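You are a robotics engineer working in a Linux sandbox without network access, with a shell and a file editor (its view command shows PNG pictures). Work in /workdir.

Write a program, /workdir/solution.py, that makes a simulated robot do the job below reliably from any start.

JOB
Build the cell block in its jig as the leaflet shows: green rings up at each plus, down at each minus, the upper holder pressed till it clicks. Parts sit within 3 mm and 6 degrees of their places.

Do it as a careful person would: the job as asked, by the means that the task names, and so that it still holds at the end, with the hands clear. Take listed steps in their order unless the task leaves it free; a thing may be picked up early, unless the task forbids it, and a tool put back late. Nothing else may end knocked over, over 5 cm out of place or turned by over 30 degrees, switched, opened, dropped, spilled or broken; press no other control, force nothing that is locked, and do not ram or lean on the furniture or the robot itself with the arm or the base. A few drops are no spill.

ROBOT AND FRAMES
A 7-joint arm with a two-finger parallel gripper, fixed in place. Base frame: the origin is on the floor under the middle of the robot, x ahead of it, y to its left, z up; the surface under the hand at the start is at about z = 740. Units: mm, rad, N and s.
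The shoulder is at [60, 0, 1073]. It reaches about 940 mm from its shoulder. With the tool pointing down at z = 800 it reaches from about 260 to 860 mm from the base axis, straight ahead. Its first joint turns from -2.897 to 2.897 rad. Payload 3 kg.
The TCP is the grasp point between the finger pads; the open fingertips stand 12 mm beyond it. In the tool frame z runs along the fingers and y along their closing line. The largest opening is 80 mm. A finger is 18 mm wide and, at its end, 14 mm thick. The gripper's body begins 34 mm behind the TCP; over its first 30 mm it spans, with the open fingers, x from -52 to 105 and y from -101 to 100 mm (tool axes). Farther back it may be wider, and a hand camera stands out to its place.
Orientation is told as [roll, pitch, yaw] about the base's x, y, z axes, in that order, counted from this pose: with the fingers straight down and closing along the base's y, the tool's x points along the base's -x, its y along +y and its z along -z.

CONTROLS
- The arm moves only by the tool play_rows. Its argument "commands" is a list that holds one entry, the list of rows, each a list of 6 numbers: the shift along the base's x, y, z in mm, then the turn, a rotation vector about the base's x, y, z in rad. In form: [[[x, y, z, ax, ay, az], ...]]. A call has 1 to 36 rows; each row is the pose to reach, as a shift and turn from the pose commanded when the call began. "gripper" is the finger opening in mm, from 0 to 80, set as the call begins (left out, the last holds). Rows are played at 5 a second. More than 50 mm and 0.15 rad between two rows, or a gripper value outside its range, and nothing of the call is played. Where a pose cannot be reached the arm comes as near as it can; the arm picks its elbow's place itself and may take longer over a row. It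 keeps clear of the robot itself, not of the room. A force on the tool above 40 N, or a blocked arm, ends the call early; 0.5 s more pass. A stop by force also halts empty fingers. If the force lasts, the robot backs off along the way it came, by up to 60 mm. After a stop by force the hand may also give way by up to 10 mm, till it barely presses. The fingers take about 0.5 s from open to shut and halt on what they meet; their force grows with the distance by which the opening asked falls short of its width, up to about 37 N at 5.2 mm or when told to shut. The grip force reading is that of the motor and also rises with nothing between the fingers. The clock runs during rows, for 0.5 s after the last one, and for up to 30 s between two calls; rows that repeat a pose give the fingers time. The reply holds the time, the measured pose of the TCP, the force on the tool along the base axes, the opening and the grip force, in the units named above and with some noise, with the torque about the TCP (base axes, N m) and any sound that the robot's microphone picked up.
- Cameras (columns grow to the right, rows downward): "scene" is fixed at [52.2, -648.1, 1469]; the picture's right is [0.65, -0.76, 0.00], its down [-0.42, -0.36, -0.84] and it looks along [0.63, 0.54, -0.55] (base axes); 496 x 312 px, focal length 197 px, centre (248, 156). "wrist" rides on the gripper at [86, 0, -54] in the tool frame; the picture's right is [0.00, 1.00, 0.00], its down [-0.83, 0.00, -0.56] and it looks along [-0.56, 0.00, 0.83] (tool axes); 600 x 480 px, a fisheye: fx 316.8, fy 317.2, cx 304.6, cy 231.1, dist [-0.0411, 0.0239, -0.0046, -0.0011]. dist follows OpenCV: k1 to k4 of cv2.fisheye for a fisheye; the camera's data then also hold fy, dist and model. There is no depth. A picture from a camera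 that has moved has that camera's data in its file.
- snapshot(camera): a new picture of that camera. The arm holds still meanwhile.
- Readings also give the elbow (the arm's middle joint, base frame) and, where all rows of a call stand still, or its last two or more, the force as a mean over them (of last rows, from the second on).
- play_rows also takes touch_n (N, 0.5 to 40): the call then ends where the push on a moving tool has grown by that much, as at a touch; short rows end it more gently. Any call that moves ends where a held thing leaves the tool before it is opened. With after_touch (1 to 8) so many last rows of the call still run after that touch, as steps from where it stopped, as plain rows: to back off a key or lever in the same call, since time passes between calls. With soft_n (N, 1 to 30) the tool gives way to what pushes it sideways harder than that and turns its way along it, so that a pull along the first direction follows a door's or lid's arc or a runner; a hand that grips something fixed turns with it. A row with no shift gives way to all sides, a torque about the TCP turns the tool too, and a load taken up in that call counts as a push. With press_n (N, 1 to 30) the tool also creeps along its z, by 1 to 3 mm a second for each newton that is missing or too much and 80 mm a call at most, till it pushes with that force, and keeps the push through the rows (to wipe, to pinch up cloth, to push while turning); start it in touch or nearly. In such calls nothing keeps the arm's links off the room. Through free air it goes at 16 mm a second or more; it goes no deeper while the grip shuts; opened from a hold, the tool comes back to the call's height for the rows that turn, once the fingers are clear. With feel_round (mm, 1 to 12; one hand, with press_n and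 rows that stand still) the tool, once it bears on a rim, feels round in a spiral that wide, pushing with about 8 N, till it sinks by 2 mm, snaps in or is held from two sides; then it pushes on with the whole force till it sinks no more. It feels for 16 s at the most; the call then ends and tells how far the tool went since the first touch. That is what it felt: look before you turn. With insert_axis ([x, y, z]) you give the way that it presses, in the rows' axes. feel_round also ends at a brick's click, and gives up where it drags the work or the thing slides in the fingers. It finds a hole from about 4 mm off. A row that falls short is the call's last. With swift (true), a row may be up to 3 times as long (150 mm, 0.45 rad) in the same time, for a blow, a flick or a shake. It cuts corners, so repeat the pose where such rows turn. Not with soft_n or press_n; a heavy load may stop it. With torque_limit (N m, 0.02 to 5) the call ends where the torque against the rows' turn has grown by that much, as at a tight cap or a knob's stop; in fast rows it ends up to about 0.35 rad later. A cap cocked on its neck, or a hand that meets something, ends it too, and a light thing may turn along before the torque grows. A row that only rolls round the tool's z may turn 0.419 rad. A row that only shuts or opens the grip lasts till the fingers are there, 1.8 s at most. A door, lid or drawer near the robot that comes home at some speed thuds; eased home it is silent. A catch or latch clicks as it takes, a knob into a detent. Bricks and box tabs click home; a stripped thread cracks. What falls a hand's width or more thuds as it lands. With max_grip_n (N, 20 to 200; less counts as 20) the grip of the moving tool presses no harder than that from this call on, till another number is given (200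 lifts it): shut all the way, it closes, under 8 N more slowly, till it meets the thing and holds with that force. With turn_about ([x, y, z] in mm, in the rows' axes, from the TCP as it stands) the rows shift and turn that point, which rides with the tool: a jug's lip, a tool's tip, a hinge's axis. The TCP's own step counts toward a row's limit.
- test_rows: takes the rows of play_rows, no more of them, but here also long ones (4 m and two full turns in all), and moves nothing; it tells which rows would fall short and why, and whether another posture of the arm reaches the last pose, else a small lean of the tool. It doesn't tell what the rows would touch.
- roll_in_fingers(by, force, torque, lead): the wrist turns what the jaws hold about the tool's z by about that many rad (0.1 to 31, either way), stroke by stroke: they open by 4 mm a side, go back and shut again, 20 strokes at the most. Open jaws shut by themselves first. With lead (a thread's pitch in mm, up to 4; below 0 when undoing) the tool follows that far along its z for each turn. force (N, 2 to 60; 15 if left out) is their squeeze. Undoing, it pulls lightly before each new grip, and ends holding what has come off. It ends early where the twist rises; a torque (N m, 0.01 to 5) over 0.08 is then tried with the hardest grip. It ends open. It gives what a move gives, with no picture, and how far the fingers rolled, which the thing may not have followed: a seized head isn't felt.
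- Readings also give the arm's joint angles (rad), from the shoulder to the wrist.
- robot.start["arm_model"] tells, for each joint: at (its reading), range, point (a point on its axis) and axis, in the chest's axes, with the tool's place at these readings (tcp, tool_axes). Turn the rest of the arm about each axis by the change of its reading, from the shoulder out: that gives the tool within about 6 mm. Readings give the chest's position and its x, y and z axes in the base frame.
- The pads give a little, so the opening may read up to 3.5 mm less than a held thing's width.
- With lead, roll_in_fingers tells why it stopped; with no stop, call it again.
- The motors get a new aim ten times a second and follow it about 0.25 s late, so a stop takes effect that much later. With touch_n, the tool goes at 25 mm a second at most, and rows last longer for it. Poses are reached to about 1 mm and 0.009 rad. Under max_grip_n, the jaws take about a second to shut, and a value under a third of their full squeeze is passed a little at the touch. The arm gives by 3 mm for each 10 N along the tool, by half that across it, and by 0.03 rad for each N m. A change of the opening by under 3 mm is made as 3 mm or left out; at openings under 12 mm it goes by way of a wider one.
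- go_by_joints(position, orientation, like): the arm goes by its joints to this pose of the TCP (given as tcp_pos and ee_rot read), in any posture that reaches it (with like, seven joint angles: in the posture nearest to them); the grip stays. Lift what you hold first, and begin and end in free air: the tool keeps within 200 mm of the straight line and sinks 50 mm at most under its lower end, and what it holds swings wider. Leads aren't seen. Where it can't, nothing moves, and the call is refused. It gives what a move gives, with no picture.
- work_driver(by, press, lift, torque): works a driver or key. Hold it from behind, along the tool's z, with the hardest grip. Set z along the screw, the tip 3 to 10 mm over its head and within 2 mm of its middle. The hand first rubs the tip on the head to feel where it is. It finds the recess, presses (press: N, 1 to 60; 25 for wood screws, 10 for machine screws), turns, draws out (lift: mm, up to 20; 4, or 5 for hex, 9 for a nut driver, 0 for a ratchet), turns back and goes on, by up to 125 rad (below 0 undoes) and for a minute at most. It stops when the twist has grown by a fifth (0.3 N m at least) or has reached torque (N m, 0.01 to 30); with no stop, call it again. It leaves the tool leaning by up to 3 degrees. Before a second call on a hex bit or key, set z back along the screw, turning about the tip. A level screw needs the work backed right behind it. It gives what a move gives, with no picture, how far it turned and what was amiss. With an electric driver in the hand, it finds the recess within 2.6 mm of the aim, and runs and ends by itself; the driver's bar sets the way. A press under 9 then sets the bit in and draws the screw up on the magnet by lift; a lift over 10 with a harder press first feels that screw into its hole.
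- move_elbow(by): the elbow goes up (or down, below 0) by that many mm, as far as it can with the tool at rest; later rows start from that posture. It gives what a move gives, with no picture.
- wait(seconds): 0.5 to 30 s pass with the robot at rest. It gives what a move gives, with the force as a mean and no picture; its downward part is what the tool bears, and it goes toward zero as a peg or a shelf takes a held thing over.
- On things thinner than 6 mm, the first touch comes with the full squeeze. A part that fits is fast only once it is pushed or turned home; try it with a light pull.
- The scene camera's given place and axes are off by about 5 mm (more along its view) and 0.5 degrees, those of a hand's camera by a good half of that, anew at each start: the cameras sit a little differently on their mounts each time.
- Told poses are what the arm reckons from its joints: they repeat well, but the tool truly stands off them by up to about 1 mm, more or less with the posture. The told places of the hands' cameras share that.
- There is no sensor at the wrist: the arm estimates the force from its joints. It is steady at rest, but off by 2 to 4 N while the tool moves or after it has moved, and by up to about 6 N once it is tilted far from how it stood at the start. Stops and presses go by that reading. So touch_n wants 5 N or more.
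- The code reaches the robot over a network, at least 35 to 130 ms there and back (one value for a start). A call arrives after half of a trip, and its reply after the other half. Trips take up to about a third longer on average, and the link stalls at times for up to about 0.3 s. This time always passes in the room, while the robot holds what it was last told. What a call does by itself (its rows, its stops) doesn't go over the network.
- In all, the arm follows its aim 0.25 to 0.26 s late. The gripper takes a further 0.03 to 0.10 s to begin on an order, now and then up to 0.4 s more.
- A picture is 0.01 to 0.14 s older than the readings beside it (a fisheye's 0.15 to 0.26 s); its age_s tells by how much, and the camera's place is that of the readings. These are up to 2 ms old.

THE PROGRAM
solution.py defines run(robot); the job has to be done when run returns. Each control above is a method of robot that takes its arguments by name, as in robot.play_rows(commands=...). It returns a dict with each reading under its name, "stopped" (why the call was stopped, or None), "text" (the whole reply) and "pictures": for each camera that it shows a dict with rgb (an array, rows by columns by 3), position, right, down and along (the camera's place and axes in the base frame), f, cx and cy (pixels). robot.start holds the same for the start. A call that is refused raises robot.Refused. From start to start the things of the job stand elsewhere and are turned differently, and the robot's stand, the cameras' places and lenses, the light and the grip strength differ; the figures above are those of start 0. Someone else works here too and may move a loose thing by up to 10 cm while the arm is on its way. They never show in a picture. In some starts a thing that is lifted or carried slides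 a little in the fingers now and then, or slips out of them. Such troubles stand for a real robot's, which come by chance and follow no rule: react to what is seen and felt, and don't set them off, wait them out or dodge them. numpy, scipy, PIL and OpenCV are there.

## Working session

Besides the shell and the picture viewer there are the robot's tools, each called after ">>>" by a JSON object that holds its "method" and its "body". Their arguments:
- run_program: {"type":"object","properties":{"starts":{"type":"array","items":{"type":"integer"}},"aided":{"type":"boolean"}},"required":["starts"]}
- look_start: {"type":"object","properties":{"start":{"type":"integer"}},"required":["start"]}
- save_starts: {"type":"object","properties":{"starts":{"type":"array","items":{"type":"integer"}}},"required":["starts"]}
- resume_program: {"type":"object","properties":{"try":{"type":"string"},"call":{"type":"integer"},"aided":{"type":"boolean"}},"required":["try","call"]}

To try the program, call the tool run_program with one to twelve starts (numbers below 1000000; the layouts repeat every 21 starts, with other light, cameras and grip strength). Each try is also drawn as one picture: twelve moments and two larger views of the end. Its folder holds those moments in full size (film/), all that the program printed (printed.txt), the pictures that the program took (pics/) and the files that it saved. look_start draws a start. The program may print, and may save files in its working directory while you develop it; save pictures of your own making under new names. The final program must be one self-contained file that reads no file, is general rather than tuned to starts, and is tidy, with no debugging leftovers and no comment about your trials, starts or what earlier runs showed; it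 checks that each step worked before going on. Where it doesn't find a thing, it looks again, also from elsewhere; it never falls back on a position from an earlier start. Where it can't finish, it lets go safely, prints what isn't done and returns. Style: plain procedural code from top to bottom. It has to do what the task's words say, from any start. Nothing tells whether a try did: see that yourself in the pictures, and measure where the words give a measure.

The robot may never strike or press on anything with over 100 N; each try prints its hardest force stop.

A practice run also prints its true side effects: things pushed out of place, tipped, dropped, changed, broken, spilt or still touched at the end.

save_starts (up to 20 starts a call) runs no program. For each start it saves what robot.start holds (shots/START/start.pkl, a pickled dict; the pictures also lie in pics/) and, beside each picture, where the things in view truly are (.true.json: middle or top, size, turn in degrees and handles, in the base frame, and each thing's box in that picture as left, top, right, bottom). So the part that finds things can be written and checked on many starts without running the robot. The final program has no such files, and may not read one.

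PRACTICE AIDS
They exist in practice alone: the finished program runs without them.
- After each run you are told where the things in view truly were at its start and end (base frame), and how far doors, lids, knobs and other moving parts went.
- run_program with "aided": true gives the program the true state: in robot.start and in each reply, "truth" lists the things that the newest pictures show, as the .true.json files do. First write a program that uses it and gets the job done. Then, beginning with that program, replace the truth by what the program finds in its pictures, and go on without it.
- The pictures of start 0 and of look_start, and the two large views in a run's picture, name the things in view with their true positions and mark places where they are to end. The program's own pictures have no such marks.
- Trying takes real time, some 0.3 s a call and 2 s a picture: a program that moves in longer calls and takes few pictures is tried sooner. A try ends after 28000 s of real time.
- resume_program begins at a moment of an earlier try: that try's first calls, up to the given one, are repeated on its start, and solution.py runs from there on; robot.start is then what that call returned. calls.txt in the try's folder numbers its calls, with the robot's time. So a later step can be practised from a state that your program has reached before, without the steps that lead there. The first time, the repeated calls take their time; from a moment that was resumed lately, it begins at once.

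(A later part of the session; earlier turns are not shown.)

```bash
cd /workdir; cat src/i_job.py
```

```text
# ---------------------------------------------------------------- the job

def leaflet_steps(signs):
    """What is built in, in order: a name, the kind of part, what it goes on, its poses there, and a cell's sign."""
    steps = [('lower holder', 'lower holder', 'jig', [flat(0, 0, 1.8, yaw) for yaw in (0, 180)], 1)]
    for sign, mark in ((1, 'plus'), (-1, 'minus')):
        steps += [(f'{mark} cell in the {row} row, column {column + 1}', 'cell', 'lower holder',
                   [flat(COLUMNS[column], v, 36.9, yaw) @ pose(rotation=turn('x', 90 - 90 * sign))
                    for yaw in range(0, 360, 15)], sign)
                  for row, v in (('far', 17.5), ('near', -17.5)) for column in range(6) if signs[column] == sign]
    steps += [('board', 'board', 'lower holder', [flat(0, 0, 2, yaw) for yaw in (0, 180)], 1),
              ('upper holder', 'upper holder', 'lower holder', [flat(0, 0, 62.6, yaw) for yaw in (0, 180)], 1)]
    return steps + [(f'nickel plate {k + 1}', 'plate', 'upper holder', [flat(u, 0, 11.7, yaw) for yaw in (0, 180)], 1)
                    for k, u in enumerate(POCKETS)]


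def inspect_board(board):
    """Look at one face of the board from two sides, and measure its upper edge and its stand."""
    middle = move(board['pose'], (0, 0, 25))
    yaw = bearing(middle) + wrap(yaw_of(board['pose']) + 90 - bearing(middle), 180)
    views = [look_from(within_reach(facing(middle, yaw + side, 230, 35))) for side in (-30, 30)]
    locate(board, views)
    S['stand']['pose'], _ = max((refit(thing('stand', board['pose'] @ pose((u, 0, -7.5))), views, reaches=(12, 6, 3, 2))
                                 for u in (0, -15, 15, -30, 30)), key=lambda result: result[1])
    T, _ = fit(board, views, [2, 2, 0.3, 1.5, 0, 1], nearby(board), (5, 3, 2))
    debug('inspect', as_step(inv(board['pose']) @ T), as_step(inv(T) @ S['stand']['pose']))
    board['pose'] = levelled(T @ pose((0, 0, 60)), TABLE + 7.5)


def choose_part(kind, seats, sign):
    """A loose part for these seats and the grasp for it. The farthest part that will do goes first."""
    parts = sorted(known(kind, placed=False), key=lambda item: -radius(item['pose'][:3, 3]))
    if not parts:
        raise Trouble(f'no {kind} was found')
    for item in parts:
        if end_up(item) == sign:
            if kind == 'board':
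                inspect_board(item)
            hold = choose_grasp(item, seats, grasps(item))
            if hold is not None:
                return item, hold
    # A cell that stands the other way up is turned over only if it is not needed as it is.
    spare = [item for item in parts if end_up(item) != -sign
             or sum(end_up(other) == -sign for other in known(kind)) > PARTS[kind] / 2]
    if not spare:
        raise Trouble(f'no {kind} for this place was found')
    item = min(spare, key=lambda item: (-sign * end_up(item), radius(item['pose'][:3, 3])))
    if kind == 'board':
        return item, choose_grasp(item, on_the_mat(item, 1) if end_up(item) else across_the_block(), grasps(item, True))
    bring_nearer(item, sign)
    return None, None


def clicked():
    return bool(S['heard'] & {'snap', 'click'})


def press_home(holder):
    """Press on the upper holder with the shut fingers, keeping it in the middle of the block, till it clicks.

    If it does not, its pose is left as it was seen, so that it can be taken off again.
    """
    glide(raised(S['aim'], 25))
    seen, share = refit(thing(holder['kind'], raised(holder['pose'], 4)), [look()], 2.0, 3.0)
    debug('resting', seen[:3, 3] - holder['pose'][:3, 3], round(share, 2))
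    if share < 0.4:
        raise Trouble('the upper holder does not sit on the cells')
    if seen[2, 3] > holder['pose'][2, 3] + 8.5:
        holder['pose'] = seen
        return
    middle = tool_pose(move(holder['pose'], (0, 0, 23.7)), angles_of(S['aim'])[0])
    T = pose((seen - holder['pose'])[:3, 3] * (1, 1, 0)) @ middle
    fingers(0)
    glide(raised(T, 10), pace=8, touch_n=12)
    settle(raised(T, 10), 0.4)
    rest = S['reading']['contact_force'][2]
    for height in range(3, -14, -2):
        stopped = follow([raised(T, height)] * 3)
        push = S['reading']['contact_force'][2] - rest
        debug('press', height, (S['tool'] - middle)[:3, 3], S['reading']['contact_force'])
        if stopped or clicked() or push > 30:
            break
        if push > 3:
            T = pose((middle - S['tool'])[:3, 3] * (0.7, 0.7, 0)) @ T
    for pace in (2, 5):
        if not clicked():
            glide(raised(T, 10))
            push_down(raised(T, -20), 38, pace)
            debug('hard press', (S['tool'] - middle)[:3, 3], S['reading']['contact_force'])
    glide(raised(middle, 15), pace=8)
    if not clicked():
        holder['pose'] = seen


def sits(item, views):
    """Whether the views show a thing where it belongs. If so, it counts as built in."""
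    T, share = refit(item, [over_the_block(item, view) for view in views], rise=2.0)
    off = T[:3, 3] - item['pose'][:3, 3]
    debug('placed', off, as_step(inv(item['pose']) @ T)[3:], round(share, 2))
    if share > 0.4 and np.linalg.norm(off[:2]) < 3 and abs(off[2]) < 4:
        item['placed'] = True
        if item['kind'].endswith('holder'):
            yaw = yaw_of(S['jig']['pose'])
            item['pose'] = flat(*T[:2, 3], item['pose'][2, 3], yaw + wrap(yaw_of(T) - yaw, 180))
    return 'placed' in item


def inspect_block(holder):
    """Look straight down on the block, and measure where it stands."""
    middle = np.r_[holder['pose'][:2, 3], TABLE + 82]
    yaw = bearing(middle) + 30 + wrap(yaw_of(holder['pose']) - bearing(middle) - 30, 180)
    view = look_from(facing(middle, yaw, 170, 25), gripper=80.0)
    measure_base(holder, view)
    S['jig']['pose'], _ = refit(S['jig'], [view], 1.0, 0.3, (5, 3, 2), may_turn=False)
    return view


def confirm(item, base):
    """Check by sight, if need be from several sides, that a thing sits where it was put."""
    glide(raised(S['aim'], 25))
    views, middle, seat = [look()], item['pose'][:3, 3], inv(base['pose']) @ item['pose']
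    if sits(item, views):
        return
    views += [inspect_block(base)] + [look_from(facing(middle, bearing(middle) + yaw, 220, 20)) for yaw in (60, -30)]
    item['pose'] = base['pose'] @ seat
    if not sits(item, views):
        raise Trouble(f"the {item['kind']} does not sit in its place")


def build_in(kind, base_kind, seats, sign):
    base = known(base_kind, placed=True)[0]
    straighten_arm()
    if kind in ('upper holder', 'plate'):
        inspect_block(base)
    for _ in range(2):
        item, hold = choose_part(kind, [base['pose'] @ seat for seat in seats], sign)
        if hold is not None:
            break
    else:
        raise Trouble(f'the {kind} cannot be gripped')
    debug('PART', kind, item['pose'][:3, 3], angles_of(tool_on(item, hold)), inv(hold['grip'])[:3, 3])
    for _ in range(3):
        pick(item, hold)
        lift()
        if kind == 'board' and not end_up(item):
            take_by_its_faces(item)
        if kind == 'board' and not hold['drop']:
            regrip_board(item)
        S['heard'] = set()
        insert(item, base, seats)
        let_go()
        if kind == 'upper holder' and not clicked():
            press_home(item)
        if kind != 'upper holder' or clicked():
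            return confirm(item, base)
        print('The upper holder has not clicked; it is taken off and set on again.')
    raise Trouble('the upper holder does not click')


def clear_hand():
    """After a step went wrong: put down what is still held, and raise the hand."""
    item = S['held']
    if item is not None and S['reading']['opening'] > item['hold']['width'] - 4:
        try:
            glide(above(S['aim']), pace=12)
            item['pose'] = S['aim'] @ item['grip']
            land(item, on_the_mat(item, end_up(item)))
        except Trouble:
            if S['held'] is not None:
                push_down(raised(S['aim'], TABLE - S['aim'][2, 3]), 8, 5)
    S['held'] = None
    fingers(min(80, max(S['reading']['opening'] + 8, 14)))
    follow(leg(S['aim'], above(S['aim']), 12))
    follow(leg(S['aim'], tool_pose(polar(560, bearing(S['aim'][:3, 3]), 980), angles_of(S['aim'])[0]), 25))


def prepare(robot):
    """Find the jig, calibrate on it and survey the bench; returns the steps to do."""
    S.update(robot=robot, held=None, heard=set(), tried=[], surveys=-1)
    note(robot.start)
    S['aim'] = S['tool']
    learn_camera(robot.start['pictures']['wrist'], S['tool'])
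    jig = S['jig'] = find_jig(make_view(robot.start['pictures']['wrist'], robot.start['opening']))
    straighten_arm()
    steps = leaflet_steps(read_marks(jig, calibrate(jig)))
    jig['placed'], S['things'] = True, [jig]
    take_stock()
    return steps


def look_in_seat(kind, base_kind, seats, sign):
    """Look for a missing part in its seat, and tell whether it sits there. If it rests higher, it counts as loose."""
    item = thing(kind, known(base_kind, placed=True)[0]['pose'] @ seats[0])
    middle = item['pose'][:3, 3]
    views = [look_from(facing(middle, bearing(middle) + yaw, 220, 20), gripper=80.0) for yaw in (60, -30)]
    if kind != 'upper holder' and sits(item, views):
        S['things'].append(item)
        return True
    T, share = max((refit(thing(kind, raised(item['pose'], height)), views, rise=3.0, may_tilt=True)
                    for height in (3, 8, 13)), key=lambda result: result[1])
    debug('in seat', as_step(inv(item['pose']) @ T), share)
    if share > 0.5:
        S['things'].append(thing(kind, T))
    return False


def do_step(name, kind, *where):
    """Do one step; after a mishap, take stock anew and try again."""
    for attempt in range(9):
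        try:
            if attempt:
                clear_hand()
                take_stock()
                if len(known(kind)) < PARTS[kind] and look_in_seat(kind, *where):
                    return
                debug(checkpoint('stock'))
            debug('STEP', name)
            return build_in(kind, *where)
        except Trouble as trouble:
            print(f'{name}: {trouble}')
    raise Trouble(f'gave up on the {name}')


def run(robot):
    steps = [('whole block',)]
    try:
        steps = prepare(robot)
        while steps:
            debug(checkpoint(steps=steps))
            do_step(*steps[0])
            steps.pop(0)
        print('The cell block is built.')
    except (Trouble, robot.Refused) as trouble:
        print(f'Stopped: {trouble}. Not done:', '; '.join(step[0] for step in steps))
    try:
        clear_hand()
    except (Trouble, robot.Refused) as trouble:
        print(f'The hand could not be cleared: {trouble}')
```

```bash
cd /workdir; cat dev/mk.py; echo ------; cat dev/main.py; echo ------; cat dev/drop.py; echo ------; cat dev/plan.py; echo -----; cat dev/t50.py; echo ----; cat dev/t51.py; ls runs | tail -30
```

```text
import sys,glob,base64,zlib
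"""mk.py main.py [run call]"""
s=''.join(open(f).read() for f in sorted(glob.glob('/workdir/src/*.py')))+open('/workdir/dev/hook.py').read()
if len(sys.argv)>2:
    d=open(glob.glob(f'/workdir/runs/{sys.argv[2]}/state_{sys.argv[3]}.pkl')[0],'rb').read()
    s+=f'RESUME=({sys.argv[3]},{base64.b64encode(d)!r})\n'
    s+=f'OLD={int(sys.argv[2][:3])<=23}\n'
open('/workdir/solution.py','w').write(s+open(sys.argv[1]).read())
------
_run, _prepare = run, prepare
def prepare(robot):
    if RESUME:
        restore(robot); S.setdefault('heard',set()); S.setdefault('tried',[]); return S['steps']
    return _prepare(Proxy(robot))
def run(robot):
    import sys, io
    out=sys.stdout; log=open('full.txt','w')
    class Tee:
        def write(s,t):
            log.write(t); log.flush()
        def flush(s): pass
    sys.stdout=Tee()
    try: _run(robot); debug('END', S['reading']['t'])
    finally:
        sys.stdout=out; dump()
        lines=open('full.txt').read().split('\n')
        print('\n'.join(l[:150] for l in lines if l and not l.startswith(('[','chest','stopped in')))[-500:])
------
# dev only: lets go of things on purpose, to practise the recovery
_follow, _lift = follow, lift
DROP={'armed':False,'n':0,'kinds':set(),'rng':None}
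def lift():
    it=S['held']
    if it is not None:
        if DROP['rng'] is None: DROP['rng']=np.random.default_rng(int(abs(S['mount error'][0])*1e6)+SEED)
        p=P_CELL if it['kind']=='cell' else 0.0 if it['kind'] in DROP['kinds'] else P_PLATE if it['kind']=='plate' else P_OTHER
        DROP['armed']=DROP['rng'].random()<p
    _lift()
def follow(path, **o):
    if DROP['armed'] and S['held'] is not None and len(path)>11:
        DROP['armed']=False; it=S['held']; DROP['kinds'].add(it['kind'])
        k=int(DROP['rng'].integers(3,9)) if DROP['rng'].random()<0.8 else 1
        _follow(path[:k],**o); debug('FORCED DROP',it['kind'],S['tool'][:3,3])
        S['held']=None; _follow(path[k:k+4],gripper=float(min(80,max(it['hold']['width']+8,14))))
        raise Trouble(f"the {it['kind']} was dropped on purpose")
    return _follow(path, **o)
------
exec(open('/workdir/dev/ld.py').read())
import zlib,re
from scipy.spatial import cKDTree
def debug(*a): pass
def checkpoint(*a,**k): pass
LOGS=[]
def nop(*a,**k): pass
inspect_board=inspect_block=straighten_arm=lift=press_home=clear_hand=take_stock=nop
clicked=lambda: True
def drop(item):
    kind=item['kind']; p=item['pose'][:3,3].copy()
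    for _ in range(300):
        q=p+(S['jig']['pose'][:3,3]-p)*rng.uniform(0,.35)*(rng.random()<.6)+np.r_[rng.normal(0,35,2),0]
        if kind=='cell': T=flat(*q[:2],750.3,rng.uniform(0,360))@pose(rotation=turn('y',90))
        elif kind=='board': T=flat(*q[:2],743.5,rng.uniform(0,360))@pose((0,33,0),turn('x',90))
        elif kind=='lower holder' and rng.random()<.6: T=flat(*q[:2],772.9,rng.uniform(0,360))@pose(rotation=turn('x',111))
        else: T=flat(*q[:2],740,rng.uniform(0,360))
        O=obstacles(q,item)
        if cKDTree(O).query(move(T,cloud(kind)))[0].min()>5: item['pose']=T; LOGS.append(f'drop {kind} r{radius(q):.0f}'); return
def pick(item,hold):
    S['tried'].append(tool_on(item,hold))
    if rng.random()<P.get(item['kind'],PO) and 'dropped' not in item:
        item['dropped']=1; drop(item); raise Trouble('dropped')
    S['held']=item; item.update(hold=hold,grip=hold['grip'])
def land(item,seats,force=0):
    cost,seat=best_seat(dict(item['hold'],drop=0),seats,obstacles(seats[0][:3,3],item))
    assert cost<np.inf; item['pose']=seat; LOGS.append('land '+item['kind'])
def let_go(): S['held']=None
def take_by_its_faces(b): b['pose']=pose()
def regrip_board(b): b['hold']=grasps(thing('board',pose()))[0]; b['grip']=b['hold']['grip']
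def insert(item,base,seats):
    cost,seat=best_seat(item['hold'],[base['pose']@s for s in seats],obstacles(base['pose'][:3,3],item))
    if cost==np.inf: LOGS.append('INF SEAT '+item['kind'])
    item['pose']=seat
def confirm(item,base): item['placed']=True
def first_state(r):
    f=sorted(glob.glob(r+'/state_*.pkl'),key=lambda f:int(re.findall(r'(\d+)\.pkl',f)[0]))[0]
    return pickle.loads(zlib.decompress(open(f,'rb').read()))
def states():
    R={}
    for r in sorted(glob.glob('/workdir/runs/02[0-6]_*')+glob.glob('/workdir/runs/03[1-9]_*')):
        if glob.glob(r+'/state_[23][0-9].pkl') and os.path.exists(r+'/log.pkl') and len(first_state(r).get('steps',[]))==18: R[int(r.split('start')[1])%21]=r
    return R
if __name__=='__main__':
  PO=float(sys.argv[1]); P={'cell':float(sys.argv[2])}; seed=int(sys.argv[3]); par=int(sys.argv[4])
  R=states()
  for lay in sorted(R)[par::2]:
    r=R[lay]; load(r.split('/')[-1]); err=S['mount error']; S.update(first_state(r)); S['mount error']=err; S['tried']=[]; rng=np.random.default_rng(seed*100+lay); LOGS.clear(); t=time.time()
    res='ok'
    for st in S['steps']:
        for k in range(4):
            try: build_in(*st[1:]); break
            except Trouble as e:
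                if str(e)!='dropped' and 'no board' not in str(e):
                    res=f'FAIL {st[0]}: {e}'; pickle.dump((r,{k:v for k,v in S.items() if k not in('rays','survey')},st),open(f'/tmp/fail_{lay}_{seed}.pkl','wb')); break
        if res!='ok': break
    print(lay,res,round(time.time()-t),'s', [l for l in LOGS if res!='ok' or not l.startswith('drop')][-6:] if PO==0 or res!='ok' else len(LOGS),flush=True)
-----
__name__='x'
exec(open('dev/plan.py').read())
r,st,step=pickle.load(open(sys.argv[1],'rb')); load(r.split('/')[-1]); S.update(first_state(r)); S.update(st)
it=max(known('cell',False),key=lambda c:radius(c['pose'][:3,3])); print(desc(it['pose']))
here=obstacles(it['pose'][:3,3],it); own=move(it['pose'],cloud('cell')); seats=on_the_mat(it,1); there=obstacles(seats[0][:3,3],it)
rows=[]
for h in grasps(it,True):
    T=tool_on(it,h); rl=min(reach_left(T),reach_left(above(T)))
    if rl<0 or T[2,2]>-.6: continue
    c=clearance(T,h['opening'],here)
    if c<0.01: continue
    W=[raised(backed(T,45),z) for z in (0,15,30,45,60)]
    a=angles_of(T)
    rows.append((h['cost'],a[0]-bearing(T[:3,3]),np.hypot(*a[1:]),rl,c,clearance(T,h['opening'],own),min(clearance(U,h['opening'],np.vstack([here,own])) for U in W),best_seat(h,seats,there)[0]))
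print(np.array(sorted(rows)))
----
__name__='x'
exec(open('dev/plan.py').read())
COL={'cell':(200,0,200),'leaflet':(150,150,150),'jig':(120,120,120),'caddy':(0,200,220),'plate':(220,220,220),'board':(0,200,0),'stand':(0,140,255),'upper holder':(255,80,0),'lower holder':(60,60,60)}
ims=[]
for f in sys.argv[1:]:
    r,st,step=pickle.load(open(f,'rb')); S.update(st); im=np.full((600,520,3),255,np.uint8); im[:]=(30,60,30)
    b=bearing(S['jig']['pose'][:3,3]); W=pose(rotation=turn('z',-b))@pose(-SHOULDER*(1,1,0))
    px=lambda p:(int((p[0]-300)*.7),int(300-p[1]*.7))
    for rr in (600,700,800,900): cv2.circle(im,px((0,0)),int(rr*.7),(60,90,60),1)
    for t in sorted(S['things'],key=lambda t:t['kind']=='cell'):
        for p in move(W@t['pose'],cloud(t['kind'])): cv2.circle(im,px(p),1,COL[t['kind']] if end_up(t) or t['kind']=='leaflet' else (0,0,255),-1)
    cv2.putText(im,f[5:]+' '+step[0][:12],(5,15),0,.5,(255,255,255)); ims.append(im)
tile(ims,3)
023_start10
023_start11
023_start12
023_start13
023_start14
023_start18
023_start3
023_start4
023_start5
023_start7
023_start8
023_start9
024_start0
025_start5
026_start21
026_start22
026_start23
026_start24
026_start25
026_start27
026_start28
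026_start29
026_start36
026_start37
026_start38
026_start40
027_start36
028_start36
029_start23
030_start24
```

```bash
cd /workdir; python dev/mk.py dev/main.py; python -c "import ast;ast.parse(open('solution.py').read())"; cp -r src src_031
```

```text
(no output)
```

>>> {"method": "run_program", "body": {"starts": [42,43,44,45,46,47,48,49,50,51,52,53]}}

```text
start 42: the program ran to its end; ended at 1342 s after 704 calls; force stops 0; side effects: none; picture: runs/031_start42/film.png
truly, at the start (base frame, mm): black lower holder middle [749.0, 282.0, 776.0], turned 16.0 degrees; green sensing board middle [703.0, 608.0, 781.0], turned -15.0 degrees; banded cell middle [726.0, -148.0, 781.0], turned 20.0 degrees; banded cell middle [644.0, -8.0, 775.0], turned 143.0 degrees; banded cell middle [726.0, -194.0, 781.0], turned 114.0 degrees; banded cell middle [680.0, -194.0, 781.0], turned 67.0 degrees; banded cell middle [833.0, 10.0, 775.0], turned -86.0 degrees; banded cell middle [572.0, 315.0, 775.0], turned -113.0 degrees; banded cell middle [680.0, -102.0, 781.0], turned -121.0 degrees; banded cell middle [789.0, 387.0, 781.0], turned -152.0 degrees; banded cell middle [776.0, 431.0, 781.0], turned 114.0 degrees; banded cell middle [654.0, 520.0, 775.0], turned -4.0 degrees; banded cell middle [732.0, 418.0, 781.0], turned 67.0 degrees; banded cell middle [763.0, 475.0, 781.0], turned 20.0 degrees; tabbed nickel plate middle [602.0, -401.0, 750.0], turned -99.0 degrees; tabbed nickel plate middle [547.0, -166.0, 750.0], turned 130.0 degrees
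truly, at the end (base frame, mm): black lower holder middle [596.0, 150.0, 786.0], turned -90.0 degrees; banded cell middle [579.0, 88.0, 788.0], turned -12.0 degrees; banded cell middle [614.0, 88.0, 788.0], turned 99.0 degrees; tabbed nickel plate middle [598.0, 149.0, 835.0], turned -90.0 degrees; tabbed nickel plate middle [598.0, 100.0, 835.0], turned -90.0 degrees; tabbed nickel plate middle [598.0, 198.0, 835.0], turned 90.0 degrees; blue upper holder middle [597.0, 150.0, 821.0], turned 90.0 degrees; yellow cell caddy middle [703.0, -148.0, 752.0], turned -90.0 degrees; leaflet middle [996.0, 148.0, 873.0], turned -100.0 degrees; yellow cell caddy middle [754.0, 425.0, 752.0], turned -74.0 degrees
lower holder: the lower holder slipped out of the fingers
plus cell in the far row, column 1: the cell slipped out of the fingers
plus cell in the near row, column 1: the cell slipped out of the fingers
plus cell in the near row, column 5: the cell slipped out of the fingers
board: the board slipped out of the fingers
nickel plate 1: the plate slipped out of the fingers
The cell block is built.

start 43: the program ran to its end; ended at 1137 s after 590 calls; force stops 0; side effects: none; picture: runs/031_start43/film.png
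truly, at the start (base frame, mm): black lower holder middle [731.0, 200.0, 776.0], turned -85.0 degrees; green sensing board middle [556.0, 574.0, 781.0], turned 15.0 degrees; banded cell middle [931.0, -108.0, 775.0], turned 36.0 degrees; banded cell middle [722.0, -215.0, 781.0], turned -13.0 degrees; banded cell middle [778.0, -249.0, 781.0], turned 128.0 degrees; banded cell middle [733.0, -260.0, 781.0], turned 81.0 degrees; banded cell middle [802.0, -103.0, 775.0], turned 37.0 degrees; banded cell middle [582.0, 285.0, 775.0], turned 17.0 degrees; banded cell middle [712.0, -170.0, 781.0], turned -107.0 degrees; banded cell middle [725.0, 333.0, 781.0], turned -166.0 degrees; banded cell middle [698.0, 485.0, 775.0], turned 104.0 degrees; banded cell middle [502.0, 427.0, 775.0], turned -50.0 degrees; banded cell middle [677.0, 377.0, 781.0], turned 53.0 degrees; banded cell middle [721.0, 425.0, 781.0], turned 6.0 degrees; tabbed nickel plate middle [472.0, -247.0, 750.0], turned 132.0 degrees; tabbed nickel plate middle [540.0, -350.0, 750.0], turned 101.0 degrees
truly, at the end (base frame, mm): black lower holder middle [595.0, 100.0, 786.0], turned -90.0 degrees; banded cell middle [612.0, 39.0, 787.0], turned -141.0 degrees; banded cell middle [577.0, 39.0, 787.0], turned -45.0 degrees; tabbed nickel plate middle [595.0, 52.0, 835.0], turned -90.0 degrees; tabbed nickel plate middle [595.0, 150.0, 835.0], turned -90.0 degrees; tabbed nickel plate middle [595.0, 101.0, 835.0], turned -90.0 degrees; blue upper holder middle [595.0, 100.0, 821.0], turned -90.0 degrees; leaflet middle [944.0, 162.0, 873.0], turned -102.0 degrees; yellow cell caddy middle [745.0, -209.0, 752.0], turned -76.0 degrees; yellow cell caddy middle [700.0, 378.0, 752.0], turned -88.0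 degrees
minus cell in the near row, column 2: the cell slipped out of the fingers
minus cell in the near row, column 6: the cell slipped out of the fingers
minus cell in the near row, column 6: the cell slipped out of the fingers
The cell block is built.

start 44: the program ran to its end; ended at 911 s after 509 calls; force stops 0; side effects: none; picture: runs/031_start44/film.png
truly, at the start (base frame, mm): black lower holder middle [742.0, 299.0, 776.0], turned -94.0 degrees; green sensing board middle [705.0, 633.0, 781.0], turned -20.0 degrees; banded cell middle [843.0, -115.0, 775.0], turned 11.0 degrees; banded cell middle [687.0, -78.0, 781.0], turned -46.0 degrees; banded cell middle [716.0, -136.0, 781.0], turned 95.0 degrees; banded cell middle [672.0, -122.0, 781.0], turned 48.0 degrees; banded cell middle [835.0, -4.0, 775.0], turned -128.0 degrees; banded cell middle [614.0, 395.0, 775.0], turned -128.0 degrees; banded cell middle [702.0, -35.0, 781.0], turned -140.0 degrees; banded cell middle [723.0, 440.0, 781.0], turned 165.0 degrees; banded cell middle [744.0, 482.0, 781.0], turned 71.0 degrees; banded cell middle [524.0, 450.0, 775.0], turned 76.0 degrees; banded cell middle [703.0, 502.0, 781.0], turned 24.0 degrees; banded cell middle [764.0, 523.0, 781.0], turned -23.0 degrees; tabbed nickel plate middle [506.0, -279.0, 750.0], turned 73.0 degrees; tabbed nickel plate middle [504.0, -140.0, 750.0], turned -86.0 degrees
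truly, at the end (base frame, mm): black lower holder middle [594.0, 199.0, 786.0], turned -90.0 degrees; banded cell middle [577.0, 163.0, 787.0], turned -46.0 degrees; banded cell middle [577.0, 236.0, 787.0], turned 123.0 degrees; banded cell middle [577.0, 138.0, 787.0], turned 151.0 degrees; banded cell middle [577.0, 261.0, 787.0], turned -158.0 degrees; banded cell middle [577.0, 187.0, 787.0], turned -108.0 degrees; banded cell middle [612.0, 138.0, 787.0], turned -167.0 degrees; banded cell middle [577.0, 212.0, 787.0], turned 32.0 degrees; tabbed nickel plate middle [595.0, 200.0, 835.0], turned 90.0 degrees; tabbed nickel plate middle [595.0, 150.0, 835.0], turned -90.0 degrees; tabbed nickel plate middle [595.0, 249.0, 835.0], turned -90.0 degrees; blue upper holder middle [595.0, 199.0, 821.0], turned 90.0 degrees; yellow cell caddy middle [709.0, -86.0, 752.0], turned -109.0 degrees; yellow cell caddy middle [723.0, 492.0, 752.0], turned -117.0 degrees; leaflet middle [1008.0, 194.0, 873.0], turned -95.0 degrees
The cell block is built.

start 45: the program ran to its end; ended at 1020 s after 583 calls; force stops 0; side effects: none; picture: runs/031_start45/film.png
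truly, at the start (base frame, mm): black lower holder middle [786.0, 199.0, 776.0], turned 131.0 degrees; green sensing board middle [599.0, 552.0, 781.0], turned 5.0 degrees; banded cell middle [909.0, -185.0, 775.0], turned 98.0 degrees; banded cell middle [706.0, -186.0, 781.0], turned -22.0 degrees; banded cell middle [756.0, -228.0, 781.0], turned 119.0 degrees; banded cell middle [710.0, -232.0, 781.0], turned 72.0 degrees; banded cell middle [879.0, -138.0, 775.0], turned -72.0 degrees; banded cell middle [584.0, 270.0, 775.0], turned 74.0 degrees; banded cell middle [702.0, -140.0, 781.0], turned -116.0 degrees; banded cell middle [737.0, 326.0, 781.0], turned -173.0 degrees; banded cell middle [741.0, 372.0, 781.0], turned 93.0 degrees; banded cell middle [551.0, 360.0, 775.0], turned 63.0 degrees; banded cell middle [695.0, 376.0, 781.0], turned 46.0 degrees; banded cell middle [744.0, 418.0, 781.0], turned -1.0 degrees; tabbed nickel plate middle [721.0, -325.0, 750.0], turned 66.0 degrees; tabbed nickel plate middle [580.0, -240.0, 750.0], turned -25.0 degrees
truly, at the end (base frame, mm): black lower holder middle [645.0, 100.0, 786.0], turned 90.0 degrees; banded cell middle [627.0, 38.0, 787.0], turned -11.0 degrees; banded cell middle [662.0, 38.0, 788.0], turned 78.0 degrees; tabbed nickel plate middle [645.0, 148.0, 835.0], turned 90.0 degrees; tabbed nickel plate middle [645.0, 99.0, 835.0], turned 90.0 degrees; tabbed nickel plate middle [645.0, 50.0, 835.0], turned 90.0 degrees; blue upper holder middle [645.0, 100.0, 821.0], turned -90.0 degrees; yellow cell caddy middle [729.0, -184.0, 752.0], turned -85.0 degrees; yellow cell caddy middle [718.0, 374.0, 752.0], turned -95.0 degrees
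The cell block is built.

start 46: the program ran to its end; ended at 1025 s after 540 calls; force stops 0; side effects: none; picture: runs/031_start46/film.png
truly, at the start (base frame, mm): black lower holder middle [754.0, 230.0, 776.0], turned -178.0 degrees; green sensing board middle [639.0, 625.0, 781.0], turned -21.0 degrees; banded cell middle [518.0, -109.0, 775.0], turned -15.0 degrees; banded cell middle [725.0, -180.0, 781.0], turned 116.0 degrees; banded cell middle [679.0, -182.0, 781.0], turned 69.0 degrees; banded cell middle [831.0, -64.0, 775.0], turned 105.0 degrees; banded cell middle [673.0, 387.0, 781.0], turned 155.0 degrees; banded cell middle [675.0, -90.0, 781.0], turned -119.0 degrees; banded cell middle [719.0, 395.0, 781.0], turned -158.0 degrees; banded cell middle [792.0, 495.0, 775.0], turned -89.0 degrees; banded cell middle [657.0, 478.0, 781.0], turned -33.0 degrees; banded cell middle [665.0, 432.0, 781.0], turned 61.0 degrees; banded cell middle [702.0, 486.0, 781.0], turned 14.0 degrees; tabbed nickel plate middle [486.0, -6.0, 750.0], turned -12.0 degrees; tabbed nickel plate middle [645.0, -262.0, 750.0], turned -8.0 degrees; tabbed nickel plate middle [579.0, -417.0, 750.0], turned -82.0 degrees
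truly, at the end (base frame, mm): black lower holder middle [595.0, 150.0, 786.0], turned 90.0 degrees; banded cell middle [612.0, 89.0, 787.0], turned -169.0 degrees; banded cell middle [577.0, 88.0, 787.0], turned 169.0 degrees; tabbed nickel plate middle [595.0, 101.0, 835.0], turned 90.0 degrees; tabbed nickel plate middle [595.0, 199.0, 835.0], turned 90.0 degrees; tabbed nickel plate middle [595.0, 151.0, 835.0], turned 90.0 degrees; blue upper holder middle [595.0, 150.0, 821.0], turned -90.0 degrees; yellow cell caddy middle [700.0, -135.0, 752.0], turned -88.0 degrees; leaflet middle [955.0, 267.0, 873.0], turned -90.0 degrees; yellow cell caddy middle [687.0, 437.0, 752.0], turned -79.0 degrees
minus cell in the far row, column 2: the cell slipped out of the fingers
nickel plate 1: the plate slipped out of the fingers
The cell block is built.

start 47: the program ran to its end; ended at 1273 s after 666 calls; force stops 0; side effects: none; picture: runs/031_start47/film.png
truly, at the start (base frame, mm): black lower holder middle [812.0, 233.0, 776.0], turned -17.0 degrees; green sensing board middle [620.0, 609.0, 781.0], turned 28.0 degrees; banded cell middle [808.0, -169.0, 781.0], turned 16.0 degrees; banded cell middle [652.0, -77.0, 775.0], turned 104.0 degrees; banded cell middle [805.0, -215.0, 781.0], turned 110.0 degrees; banded cell middle [759.0, -211.0, 781.0], turned 63.0 degrees; banded cell middle [758.0, -37.0, 775.0], turned 156.0 degrees; banded cell middle [624.0, 322.0, 775.0], turned 0.0 degrees; banded cell middle [766.0, -120.0, 781.0], turned -125.0 degrees; banded cell middle [759.0, 384.0, 781.0], turned 159.0 degrees; banded cell middle [784.0, 423.0, 781.0], turned 65.0 degrees; banded cell middle [545.0, 501.0, 775.0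], turned 72.0 degrees; banded cell middle [746.0, 448.0, 781.0], turned 18.0 degrees; banded cell middle [809.0, 462.0, 781.0], turned -29.0 degrees; tabbed nickel plate middle [665.0, -404.0, 750.0], turned -13.0 degrees; tabbed nickel plate middle [501.0, -195.0, 750.0], turned 101.0 degrees
truly, at the end (base frame, mm): black lower holder middle [646.0, 151.0, 786.0], turned -90.0 degrees; banded cell middle [629.0, 163.0, 788.0], turned 102.0 degrees; banded cell middle [628.0, 89.0, 788.0], turned -140.0 degrees; banded cell middle [629.0, 188.0, 788.0], turned 169.0 degrees; banded cell middle [628.0, 114.0, 788.0], turned 30.0 degrees; banded cell middle [629.0, 138.0, 788.0], turned -96.0 degrees; banded cell middle [664.0, 89.0, 788.0], turned -172.0 degrees; banded cell middle [629.0, 212.0, 788.0], turned 27.0 degrees; tabbed nickel plate middle [648.0, 151.0, 835.0], turned 90.0 degrees; tabbed nickel plate middle [647.0, 102.0, 835.0], turned -91.0 degrees; tabbed nickel plate middle [648.0, 200.0, 835.0], turned 90.0 degrees; blue upper holder middle [647.0, 151.0, 821.0], turned -90.0 degrees; yellow cell caddy middle [785.0, -167.0, 752.0], turned -94.0 degrees; yellow cell caddy middle [765.0, 435.0, 752.0], turned -123.0 degrees; leaflet middle [1025.0, 206.0, 873.0], turned -93.0 degrees
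plus cell in the near row, column 3: the cell slipped out of the fingers
plus cell in the near row, column 5: the cell slipped out of the fingers
minus cell in the near row, column 2: the cell slipped out of the fingers
minus cell in the near row, column 6: the cell slipped out of the fingers
The cell block is built.

start 48: the program ran to its end; ended at 936 s after 503 calls; force stops 0; side effects: none; picture: runs/031_start48/film.png
truly, at the start (base frame, mm): black lower holder middle [833.0, 221.0, 776.0], turned 7.0 degrees; green sensing board middle [620.0, 547.0, 781.0], turned -18.0 degrees; banded cell middle [828.0, -166.0, 775.0], turned 46.0 degrees; banded cell middle [700.0, -233.0, 781.0], turned -61.0 degrees; banded cell middle [712.0, -297.0, 781.0], turned 80.0 degrees; banded cell middle [674.0, -271.0, 781.0], turned 33.0 degrees; banded cell middle [820.0, -114.0, 775.0], turned -169.0 degrees; banded cell middle [551.0, 290.0, 775.0], turned 8.0 degrees; banded cell middle [725.0, -195.0, 781.0], turned -155.0 degrees; banded cell middle [763.0, 346.0, 781.0], turned -166.0 degrees; banded cell middle [761.0, 392.0, 781.0], turned 100.0 degrees; banded cell middle [584.0, 457.0, 775.0], turned -31.0 degrees; banded cell middle [715.0, 390.0, 781.0], turned 53.0 degrees; banded cell middle [759.0, 438.0, 781.0], turned 6.0 degrees; tabbed nickel plate middle [903.0, -196.0, 750.0], turned -33.0 degrees; tabbed nickel plate middle [822.0, -383.0, 750.0], turned -62.0 degrees
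truly, at the end (base frame, mm): black lower holder middle [645.0, 100.0, 786.0], turned -90.0 degrees; banded cell middle [628.0, 38.0, 788.0], turned 150.0 degrees; banded cell middle [663.0, 38.0, 788.0], turned 82.0 degrees; tabbed nickel plate middle [646.0, 150.0, 835.0], turned -90.0 degrees; tabbed nickel plate middle [646.0, 100.0, 835.0], turned -90.0 degrees; tabbed nickel plate middle [646.0, 51.0, 835.0], turned 90.0 degrees; blue upper holder middle [646.0, 100.0, 821.0], turned -90.0 degrees; yellow cell caddy middle [719.0, -245.0, 752.0], turned -124.0 degrees; yellow cell caddy middle [738.0, 391.0, 752.0], turned -88.0 degrees
nickel plate 3: the plate is not where it was
The cell block is built.

start 49: the program ran to its end; ended at 1114 s after 600 calls; force stops 0; side effects: none; picture: runs/031_start49/film.png
truly, at the start (base frame, mm): black lower holder middle [754.0, 214.0, 776.0], turned 0.0 degrees; green sensing board middle [548.0, 566.0, 781.0], turned -42.0 degrees; banded cell middle [769.0, -170.0, 781.0], turned 22.0 degrees; banded cell middle [535.0, -74.0, 775.0], turned -135.0 degrees; banded cell middle [770.0, -216.0, 781.0], turned 116.0 degrees; banded cell middle [725.0, -218.0, 781.0], turned 69.0 degrees; banded cell middle [767.0, -124.0, 781.0], turned -72.0 degrees; banded cell middle [464.0, 183.0, 775.0], turned 55.0 degrees; banded cell middle [721.0, -126.0, 781.0], turned -119.0 degrees; banded cell middle [795.0, 349.0, 781.0], turned -171.0 degrees; banded cell middle [797.0, 395.0, 781.0], turned 95.0 degrees; banded cell middle [669.0, 405.0, 775.0], turned 166.0 degrees; banded cell middle [751.0, 397.0, 781.0], turned 48.0 degrees; banded cell middle [799.0, 441.0, 781.0], turned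 1.0 degrees; tabbed nickel plate middle [610.0, -102.0, 750.0], turned 126.0 degrees; tabbed nickel plate middle [743.0, -308.0, 750.0], turned 62.0 degrees
truly, at the end (base frame, mm): black lower holder middle [596.0, 99.0, 786.0], turned -90.0 degrees; banded cell middle [578.0, 112.0, 787.0], turned -121.0 degrees; banded cell middle [578.0, 161.0, 787.0], turned -57.0 degrees; banded cell middle [578.0, 38.0, 787.0], turned -12.0 degrees; banded cell middle [613.0, 38.0, 787.0], turned 78.0 degrees; tabbed nickel plate middle [597.0, 50.0, 835.0], turned -90.0 degrees; tabbed nickel plate middle [597.0, 148.0, 835.0], turned 90.0 degrees; tabbed nickel plate middle [597.0, 100.0, 835.0], turned -90.0 degrees; blue upper holder middle [596.0, 99.0, 821.0], turned 90.0 degrees; yellow cell caddy middle [746.0, -171.0, 752.0], turned -88.0 degrees; leaflet middle [997.0, 112.0, 873.0], turned -79.0 degrees; yellow cell caddy middle [774.0, 396.0, 752.0], turned -93.0 degrees
upper holder: the upper holder slipped out of the fingers
The cell block is built.

start 50: the program ran to its end; ended at 914 s after 488 calls; force stops 0; side effects: none; picture: runs/031_start50/film.png
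truly, at the start (base frame, mm): black lower holder middle [767.0, 192.0, 776.0], turned -70.0 degrees; green sensing board middle [655.0, 566.0, 781.0], turned -21.0 degrees; banded cell middle [727.0, -226.0, 781.0], turned 29.0 degrees; banded cell middle [682.0, -233.0, 781.0], turned -18.0 degrees; banded cell middle [735.0, -271.0, 781.0], turned 123.0 degrees; banded cell middle [689.0, -278.0, 781.0], turned 76.0 degrees; banded cell middle [799.0, -119.0, 775.0], turned -61.0 degrees; banded cell middle [584.0, 282.0, 775.0], turned -161.0 degrees; banded cell middle [675.0, -188.0, 781.0], turned -112.0 degrees; banded cell middle [665.0, 351.0, 781.0], turned -160.0 degrees; banded cell middle [659.0, 396.0, 781.0], turned 106.0 degrees; banded cell middle [607.0, 436.0, 781.0], turned -35.0 degrees; banded cell middle [613.0, 390.0, 781.0], turned 59.0 degrees; banded cell middle [653.0, 442.0, 781.0], turned 12.0 degrees; tabbed nickel plate middle [860.0, -177.0, 750.0], turned 97.0 degrees; tabbed nickel plate middle [698.0, -398.0, 750.0], turned -5.0 degrees
truly, at the end (base frame, mm): black lower holder middle [594.0, 99.0, 786.0], turned -90.0 degrees; banded cell middle [577.0, 112.0, 787.0], turned -48.0 degrees; banded cell middle [577.0, 136.0, 787.0], turned -167.0 degrees; banded cell middle [577.0, 62.0, 787.0], turned 169.0 degrees; banded cell middle [576.0, 38.0, 787.0], turned -10.0 degrees; banded cell middle [612.0, 38.0, 787.0], turned -130.0 degrees; banded cell middle [577.0, 161.0, 787.0], turned -65.0 degrees; banded cell middle [577.0, 87.0, 787.0], turned 59.0 degrees; tabbed nickel plate middle [594.0, 50.0, 835.0], turned 90.0 degrees; tabbed nickel plate middle [594.0, 148.0, 835.0], turned 90.0 degrees; tabbed nickel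 plate middle [594.0, 100.0, 835.0], turned 90.0 degrees; blue upper holder middle [594.0, 99.0, 821.0], turned 90.0 degrees; yellow cell caddy middle [705.0, -229.0, 752.0], turned -81.0 degrees; yellow cell caddy middle [636.0, 393.0, 752.0], turned -82.0 degrees; leaflet middle [1002.0, 151.0, 873.0], turned -101.0 degrees
The cell block is built.

start 51: the program ran to its end; ended at 927 s after 525 calls; force stops 1, the hardest at 40 N; side effects: none; picture: runs/031_start51/film.png
truly, at the start (base frame, mm): black lower holder middle [732.0, 199.0, 776.0], turned -77.0 degrees; green sensing board middle [739.0, 525.0, 781.0], turned 21.0 degrees; banded cell middle [870.0, -182.0, 775.0], turned -3.0 degrees; banded cell middle [667.0, -211.0, 781.0], turned -33.0 degrees; banded cell middle [708.0, -262.0, 781.0], turned 108.0 degrees; banded cell middle [662.0, -257.0, 781.0], turned 61.0 degrees; banded cell middle [810.0, -81.0, 775.0], turned 173.0 degrees; banded cell middle [703.0, 340.0, 775.0], turned -9.0 degrees; banded cell middle [672.0, -165.0, 781.0], turned -127.0 degrees; banded cell middle [630.0, 345.0, 781.0], turned -176.0 degrees; banded cell middle [794.0, 336.0, 775.0], turned -98.0 degrees; banded cell middle [597.0, 443.0, 781.0], turned -51.0 degrees; banded cell middle [591.0, 397.0, 781.0], turned 43.0 degrees; banded cell middle [643.0, 437.0, 781.0], turned -4.0 degrees; tabbed nickel plate middle [526.0, -131.0, 750.0], turned -135.0 degrees; tabbed nickel plate middle [580.0, -260.0, 750.0], turned 15.0 degrees
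truly, at the end (base frame, mm): black lower holder middle [595.0, 99.0, 786.0], turned -90.0 degrees; banded cell middle [577.0, 38.0, 787.0], turned -21.0 degrees; banded cell middle [613.0, 38.0, 787.0], turned -149.0 degrees; tabbed nickel plate middle [596.0, 50.0, 835.0], turned -90.0 degrees; tabbed nickel plate middle [595.0, 99.0, 835.0], turned 90.0 degrees; tabbed nickel plate middle [595.0, 148.0, 835.0], turned 90.0 degrees; blue upper holder middle [595.0, 99.0, 821.0], turned -90.0 degrees; yellow cell caddy middle [690.0, -214.0, 752.0], turned -96.0 degrees; leaflet middle [990.0, 93.0, 873.0], turned -100.0 degrees; yellow cell caddy middle [614.0, 394.0, 752.0], turned -98.0 degrees
The cell block is built.

start 52: the program ran to its end; ended at 893 s after 483 calls; force stops 0; side effects: none; picture: runs/031_start52/film.png
truly, at the start (base frame, mm): black lower holder middle [704.0, 246.0, 776.0], turned -2.0 degrees; green sensing board middle [699.0, 540.0, 781.0], turned -1.0 degrees; banded cell middle [655.0, -160.0, 781.0], turned 10.0 degrees; banded cell middle [609.0, -152.0, 781.0], turned -37.0 degrees; banded cell middle [647.0, -205.0, 781.0], turned 104.0 degrees; banded cell middle [602.0, -198.0, 781.0], turned 57.0 degrees; banded cell middle [768.0, -178.0, 775.0], turned -66.0 degrees; banded cell middle [572.0, 308.0, 775.0], turned -106.0 degrees; banded cell middle [617.0, -107.0, 781.0], turned -131.0 degrees; banded cell middle [720.0, 350.0, 781.0], turned -157.0 degrees; banded cell middle [711.0, 395.0, 781.0], turned 109.0 degrees; banded cell middle [591.0, 446.0, 775.0], turned 151.0 degrees; banded cell middle [666.0, 386.0, 781.0], turned 62.0 degrees; tabbed nickel plate middle [440.0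, -353.0, 750.0], turned 164.0 degrees; tabbed nickel plate middle [772.0, -451.0, 750.0], turned -67.0 degrees; tabbed nickel plate middle [668.0, -356.0, 750.0], turned 72.0 degrees
truly, at the end (base frame, mm): black lower holder middle [595.0, 100.0, 786.0], turned -90.0 degrees; banded cell middle [577.0, 162.0, 788.0], turned 10.0 degrees; banded cell middle [577.0, 64.0, 788.0], turned -52.0 degrees; banded cell middle [577.0, 138.0, 787.0], turned -148.0 degrees; banded cell middle [577.0, 88.0, 788.0], turned 163.0 degrees; banded cell middle [577.0, 113.0, 788.0], turned -137.0 degrees; banded cell middle [577.0, 39.0, 788.0], turned -27.0 degrees; tabbed nickel plate middle [594.0, 51.0, 835.0], turned -90.0 degrees; tabbed nickel plate middle [595.0, 149.0, 835.0], turned 90.0 degrees; tabbed nickel plate middle [595.0, 100.0, 835.0], turned 90.0 degrees; blue upper holder middle [595.0, 100.0, 821.0], turned -90.0 degrees; yellow cell caddy middle [632.0, -156.0, 752.0], turned -100.0 degrees; leaflet middle [987.0, 114.0, 873.0], turned -97.0 degrees; yellow cell caddy middle [687.0, 391.0, 752.0], turned -79.0 degrees
The cell block is built.

start 53: the program ran to its end; ended at 994 s after 543 calls; force stops 0; side effects: none; picture: runs/031_start53/film.png
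truly, at the start (base frame, mm): black lower holder middle [718.0, 317.0, 776.0], turned -6.0 degrees; green sensing board middle [749.0, 577.0, 781.0], turned 1.0 degrees; banded cell middle [788.0, -154.0, 775.0], turned -114.0 degrees; banded cell middle [675.0, -139.0, 781.0], turned -19.0 degrees; banded cell middle [727.0, -178.0, 781.0], turned 122.0 degrees; banded cell middle [682.0, -185.0, 781.0], turned 75.0 degrees; banded cell middle [812.0, -93.0, 775.0], turned -117.0 degrees; banded cell middle [563.0, 317.0, 775.0], turned -112.0 degrees; banded cell middle [668.0, -94.0, 781.0], turned -113.0 degrees; banded cell middle [725.0, 402.0, 781.0], turned -166.0 degrees; banded cell middle [803.0, 449.0, 775.0], turned -149.0 degrees; banded cell middle [675.0, 492.0, 781.0], turned -41.0 degrees; banded cell middle [677.0, 446.0, 781.0], turned 53.0 degrees; banded cell middle [721.0, 494.0, 781.0], turned 6.0 degrees; tabbed nickel plate middle [531.0, -114.0, 750.0], turned 75.0 degrees; tabbed nickel plate middle [500.0, -270.0, 750.0], turned 69.0 degrees
truly, at the end (base frame, mm): black lower holder middle [595.0, 150.0, 786.0], turned -90.0 degrees; banded cell middle [577.0, 88.0, 787.0], turned -10.0 degrees; banded cell middle [613.0, 89.0, 788.0], turned 80.0 degrees; tabbed nickel plate middle [595.0, 100.0, 835.0], turned 90.0 degrees; tabbed nickel plate middle [595.0, 150.0, 835.0], turned 90.0 degrees; tabbed nickel plate middle [595.0, 199.0, 835.0], turned -90.0 degrees; blue upper holder middle [595.0, 150.0, 821.0], turned -90.0 degrees; yellow cell caddy middle [697.0, -135.0, 752.0], turned -82.0 degrees; leaflet middle [985.0, 132.0, 873.0], turned -80.0 degrees; yellow cell caddy middle [700.0, 447.0, 752.0], turned -87.0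 degrees
plus cell in the far row, column 5: the cell slipped out of the fingers
The cell block is built.
```

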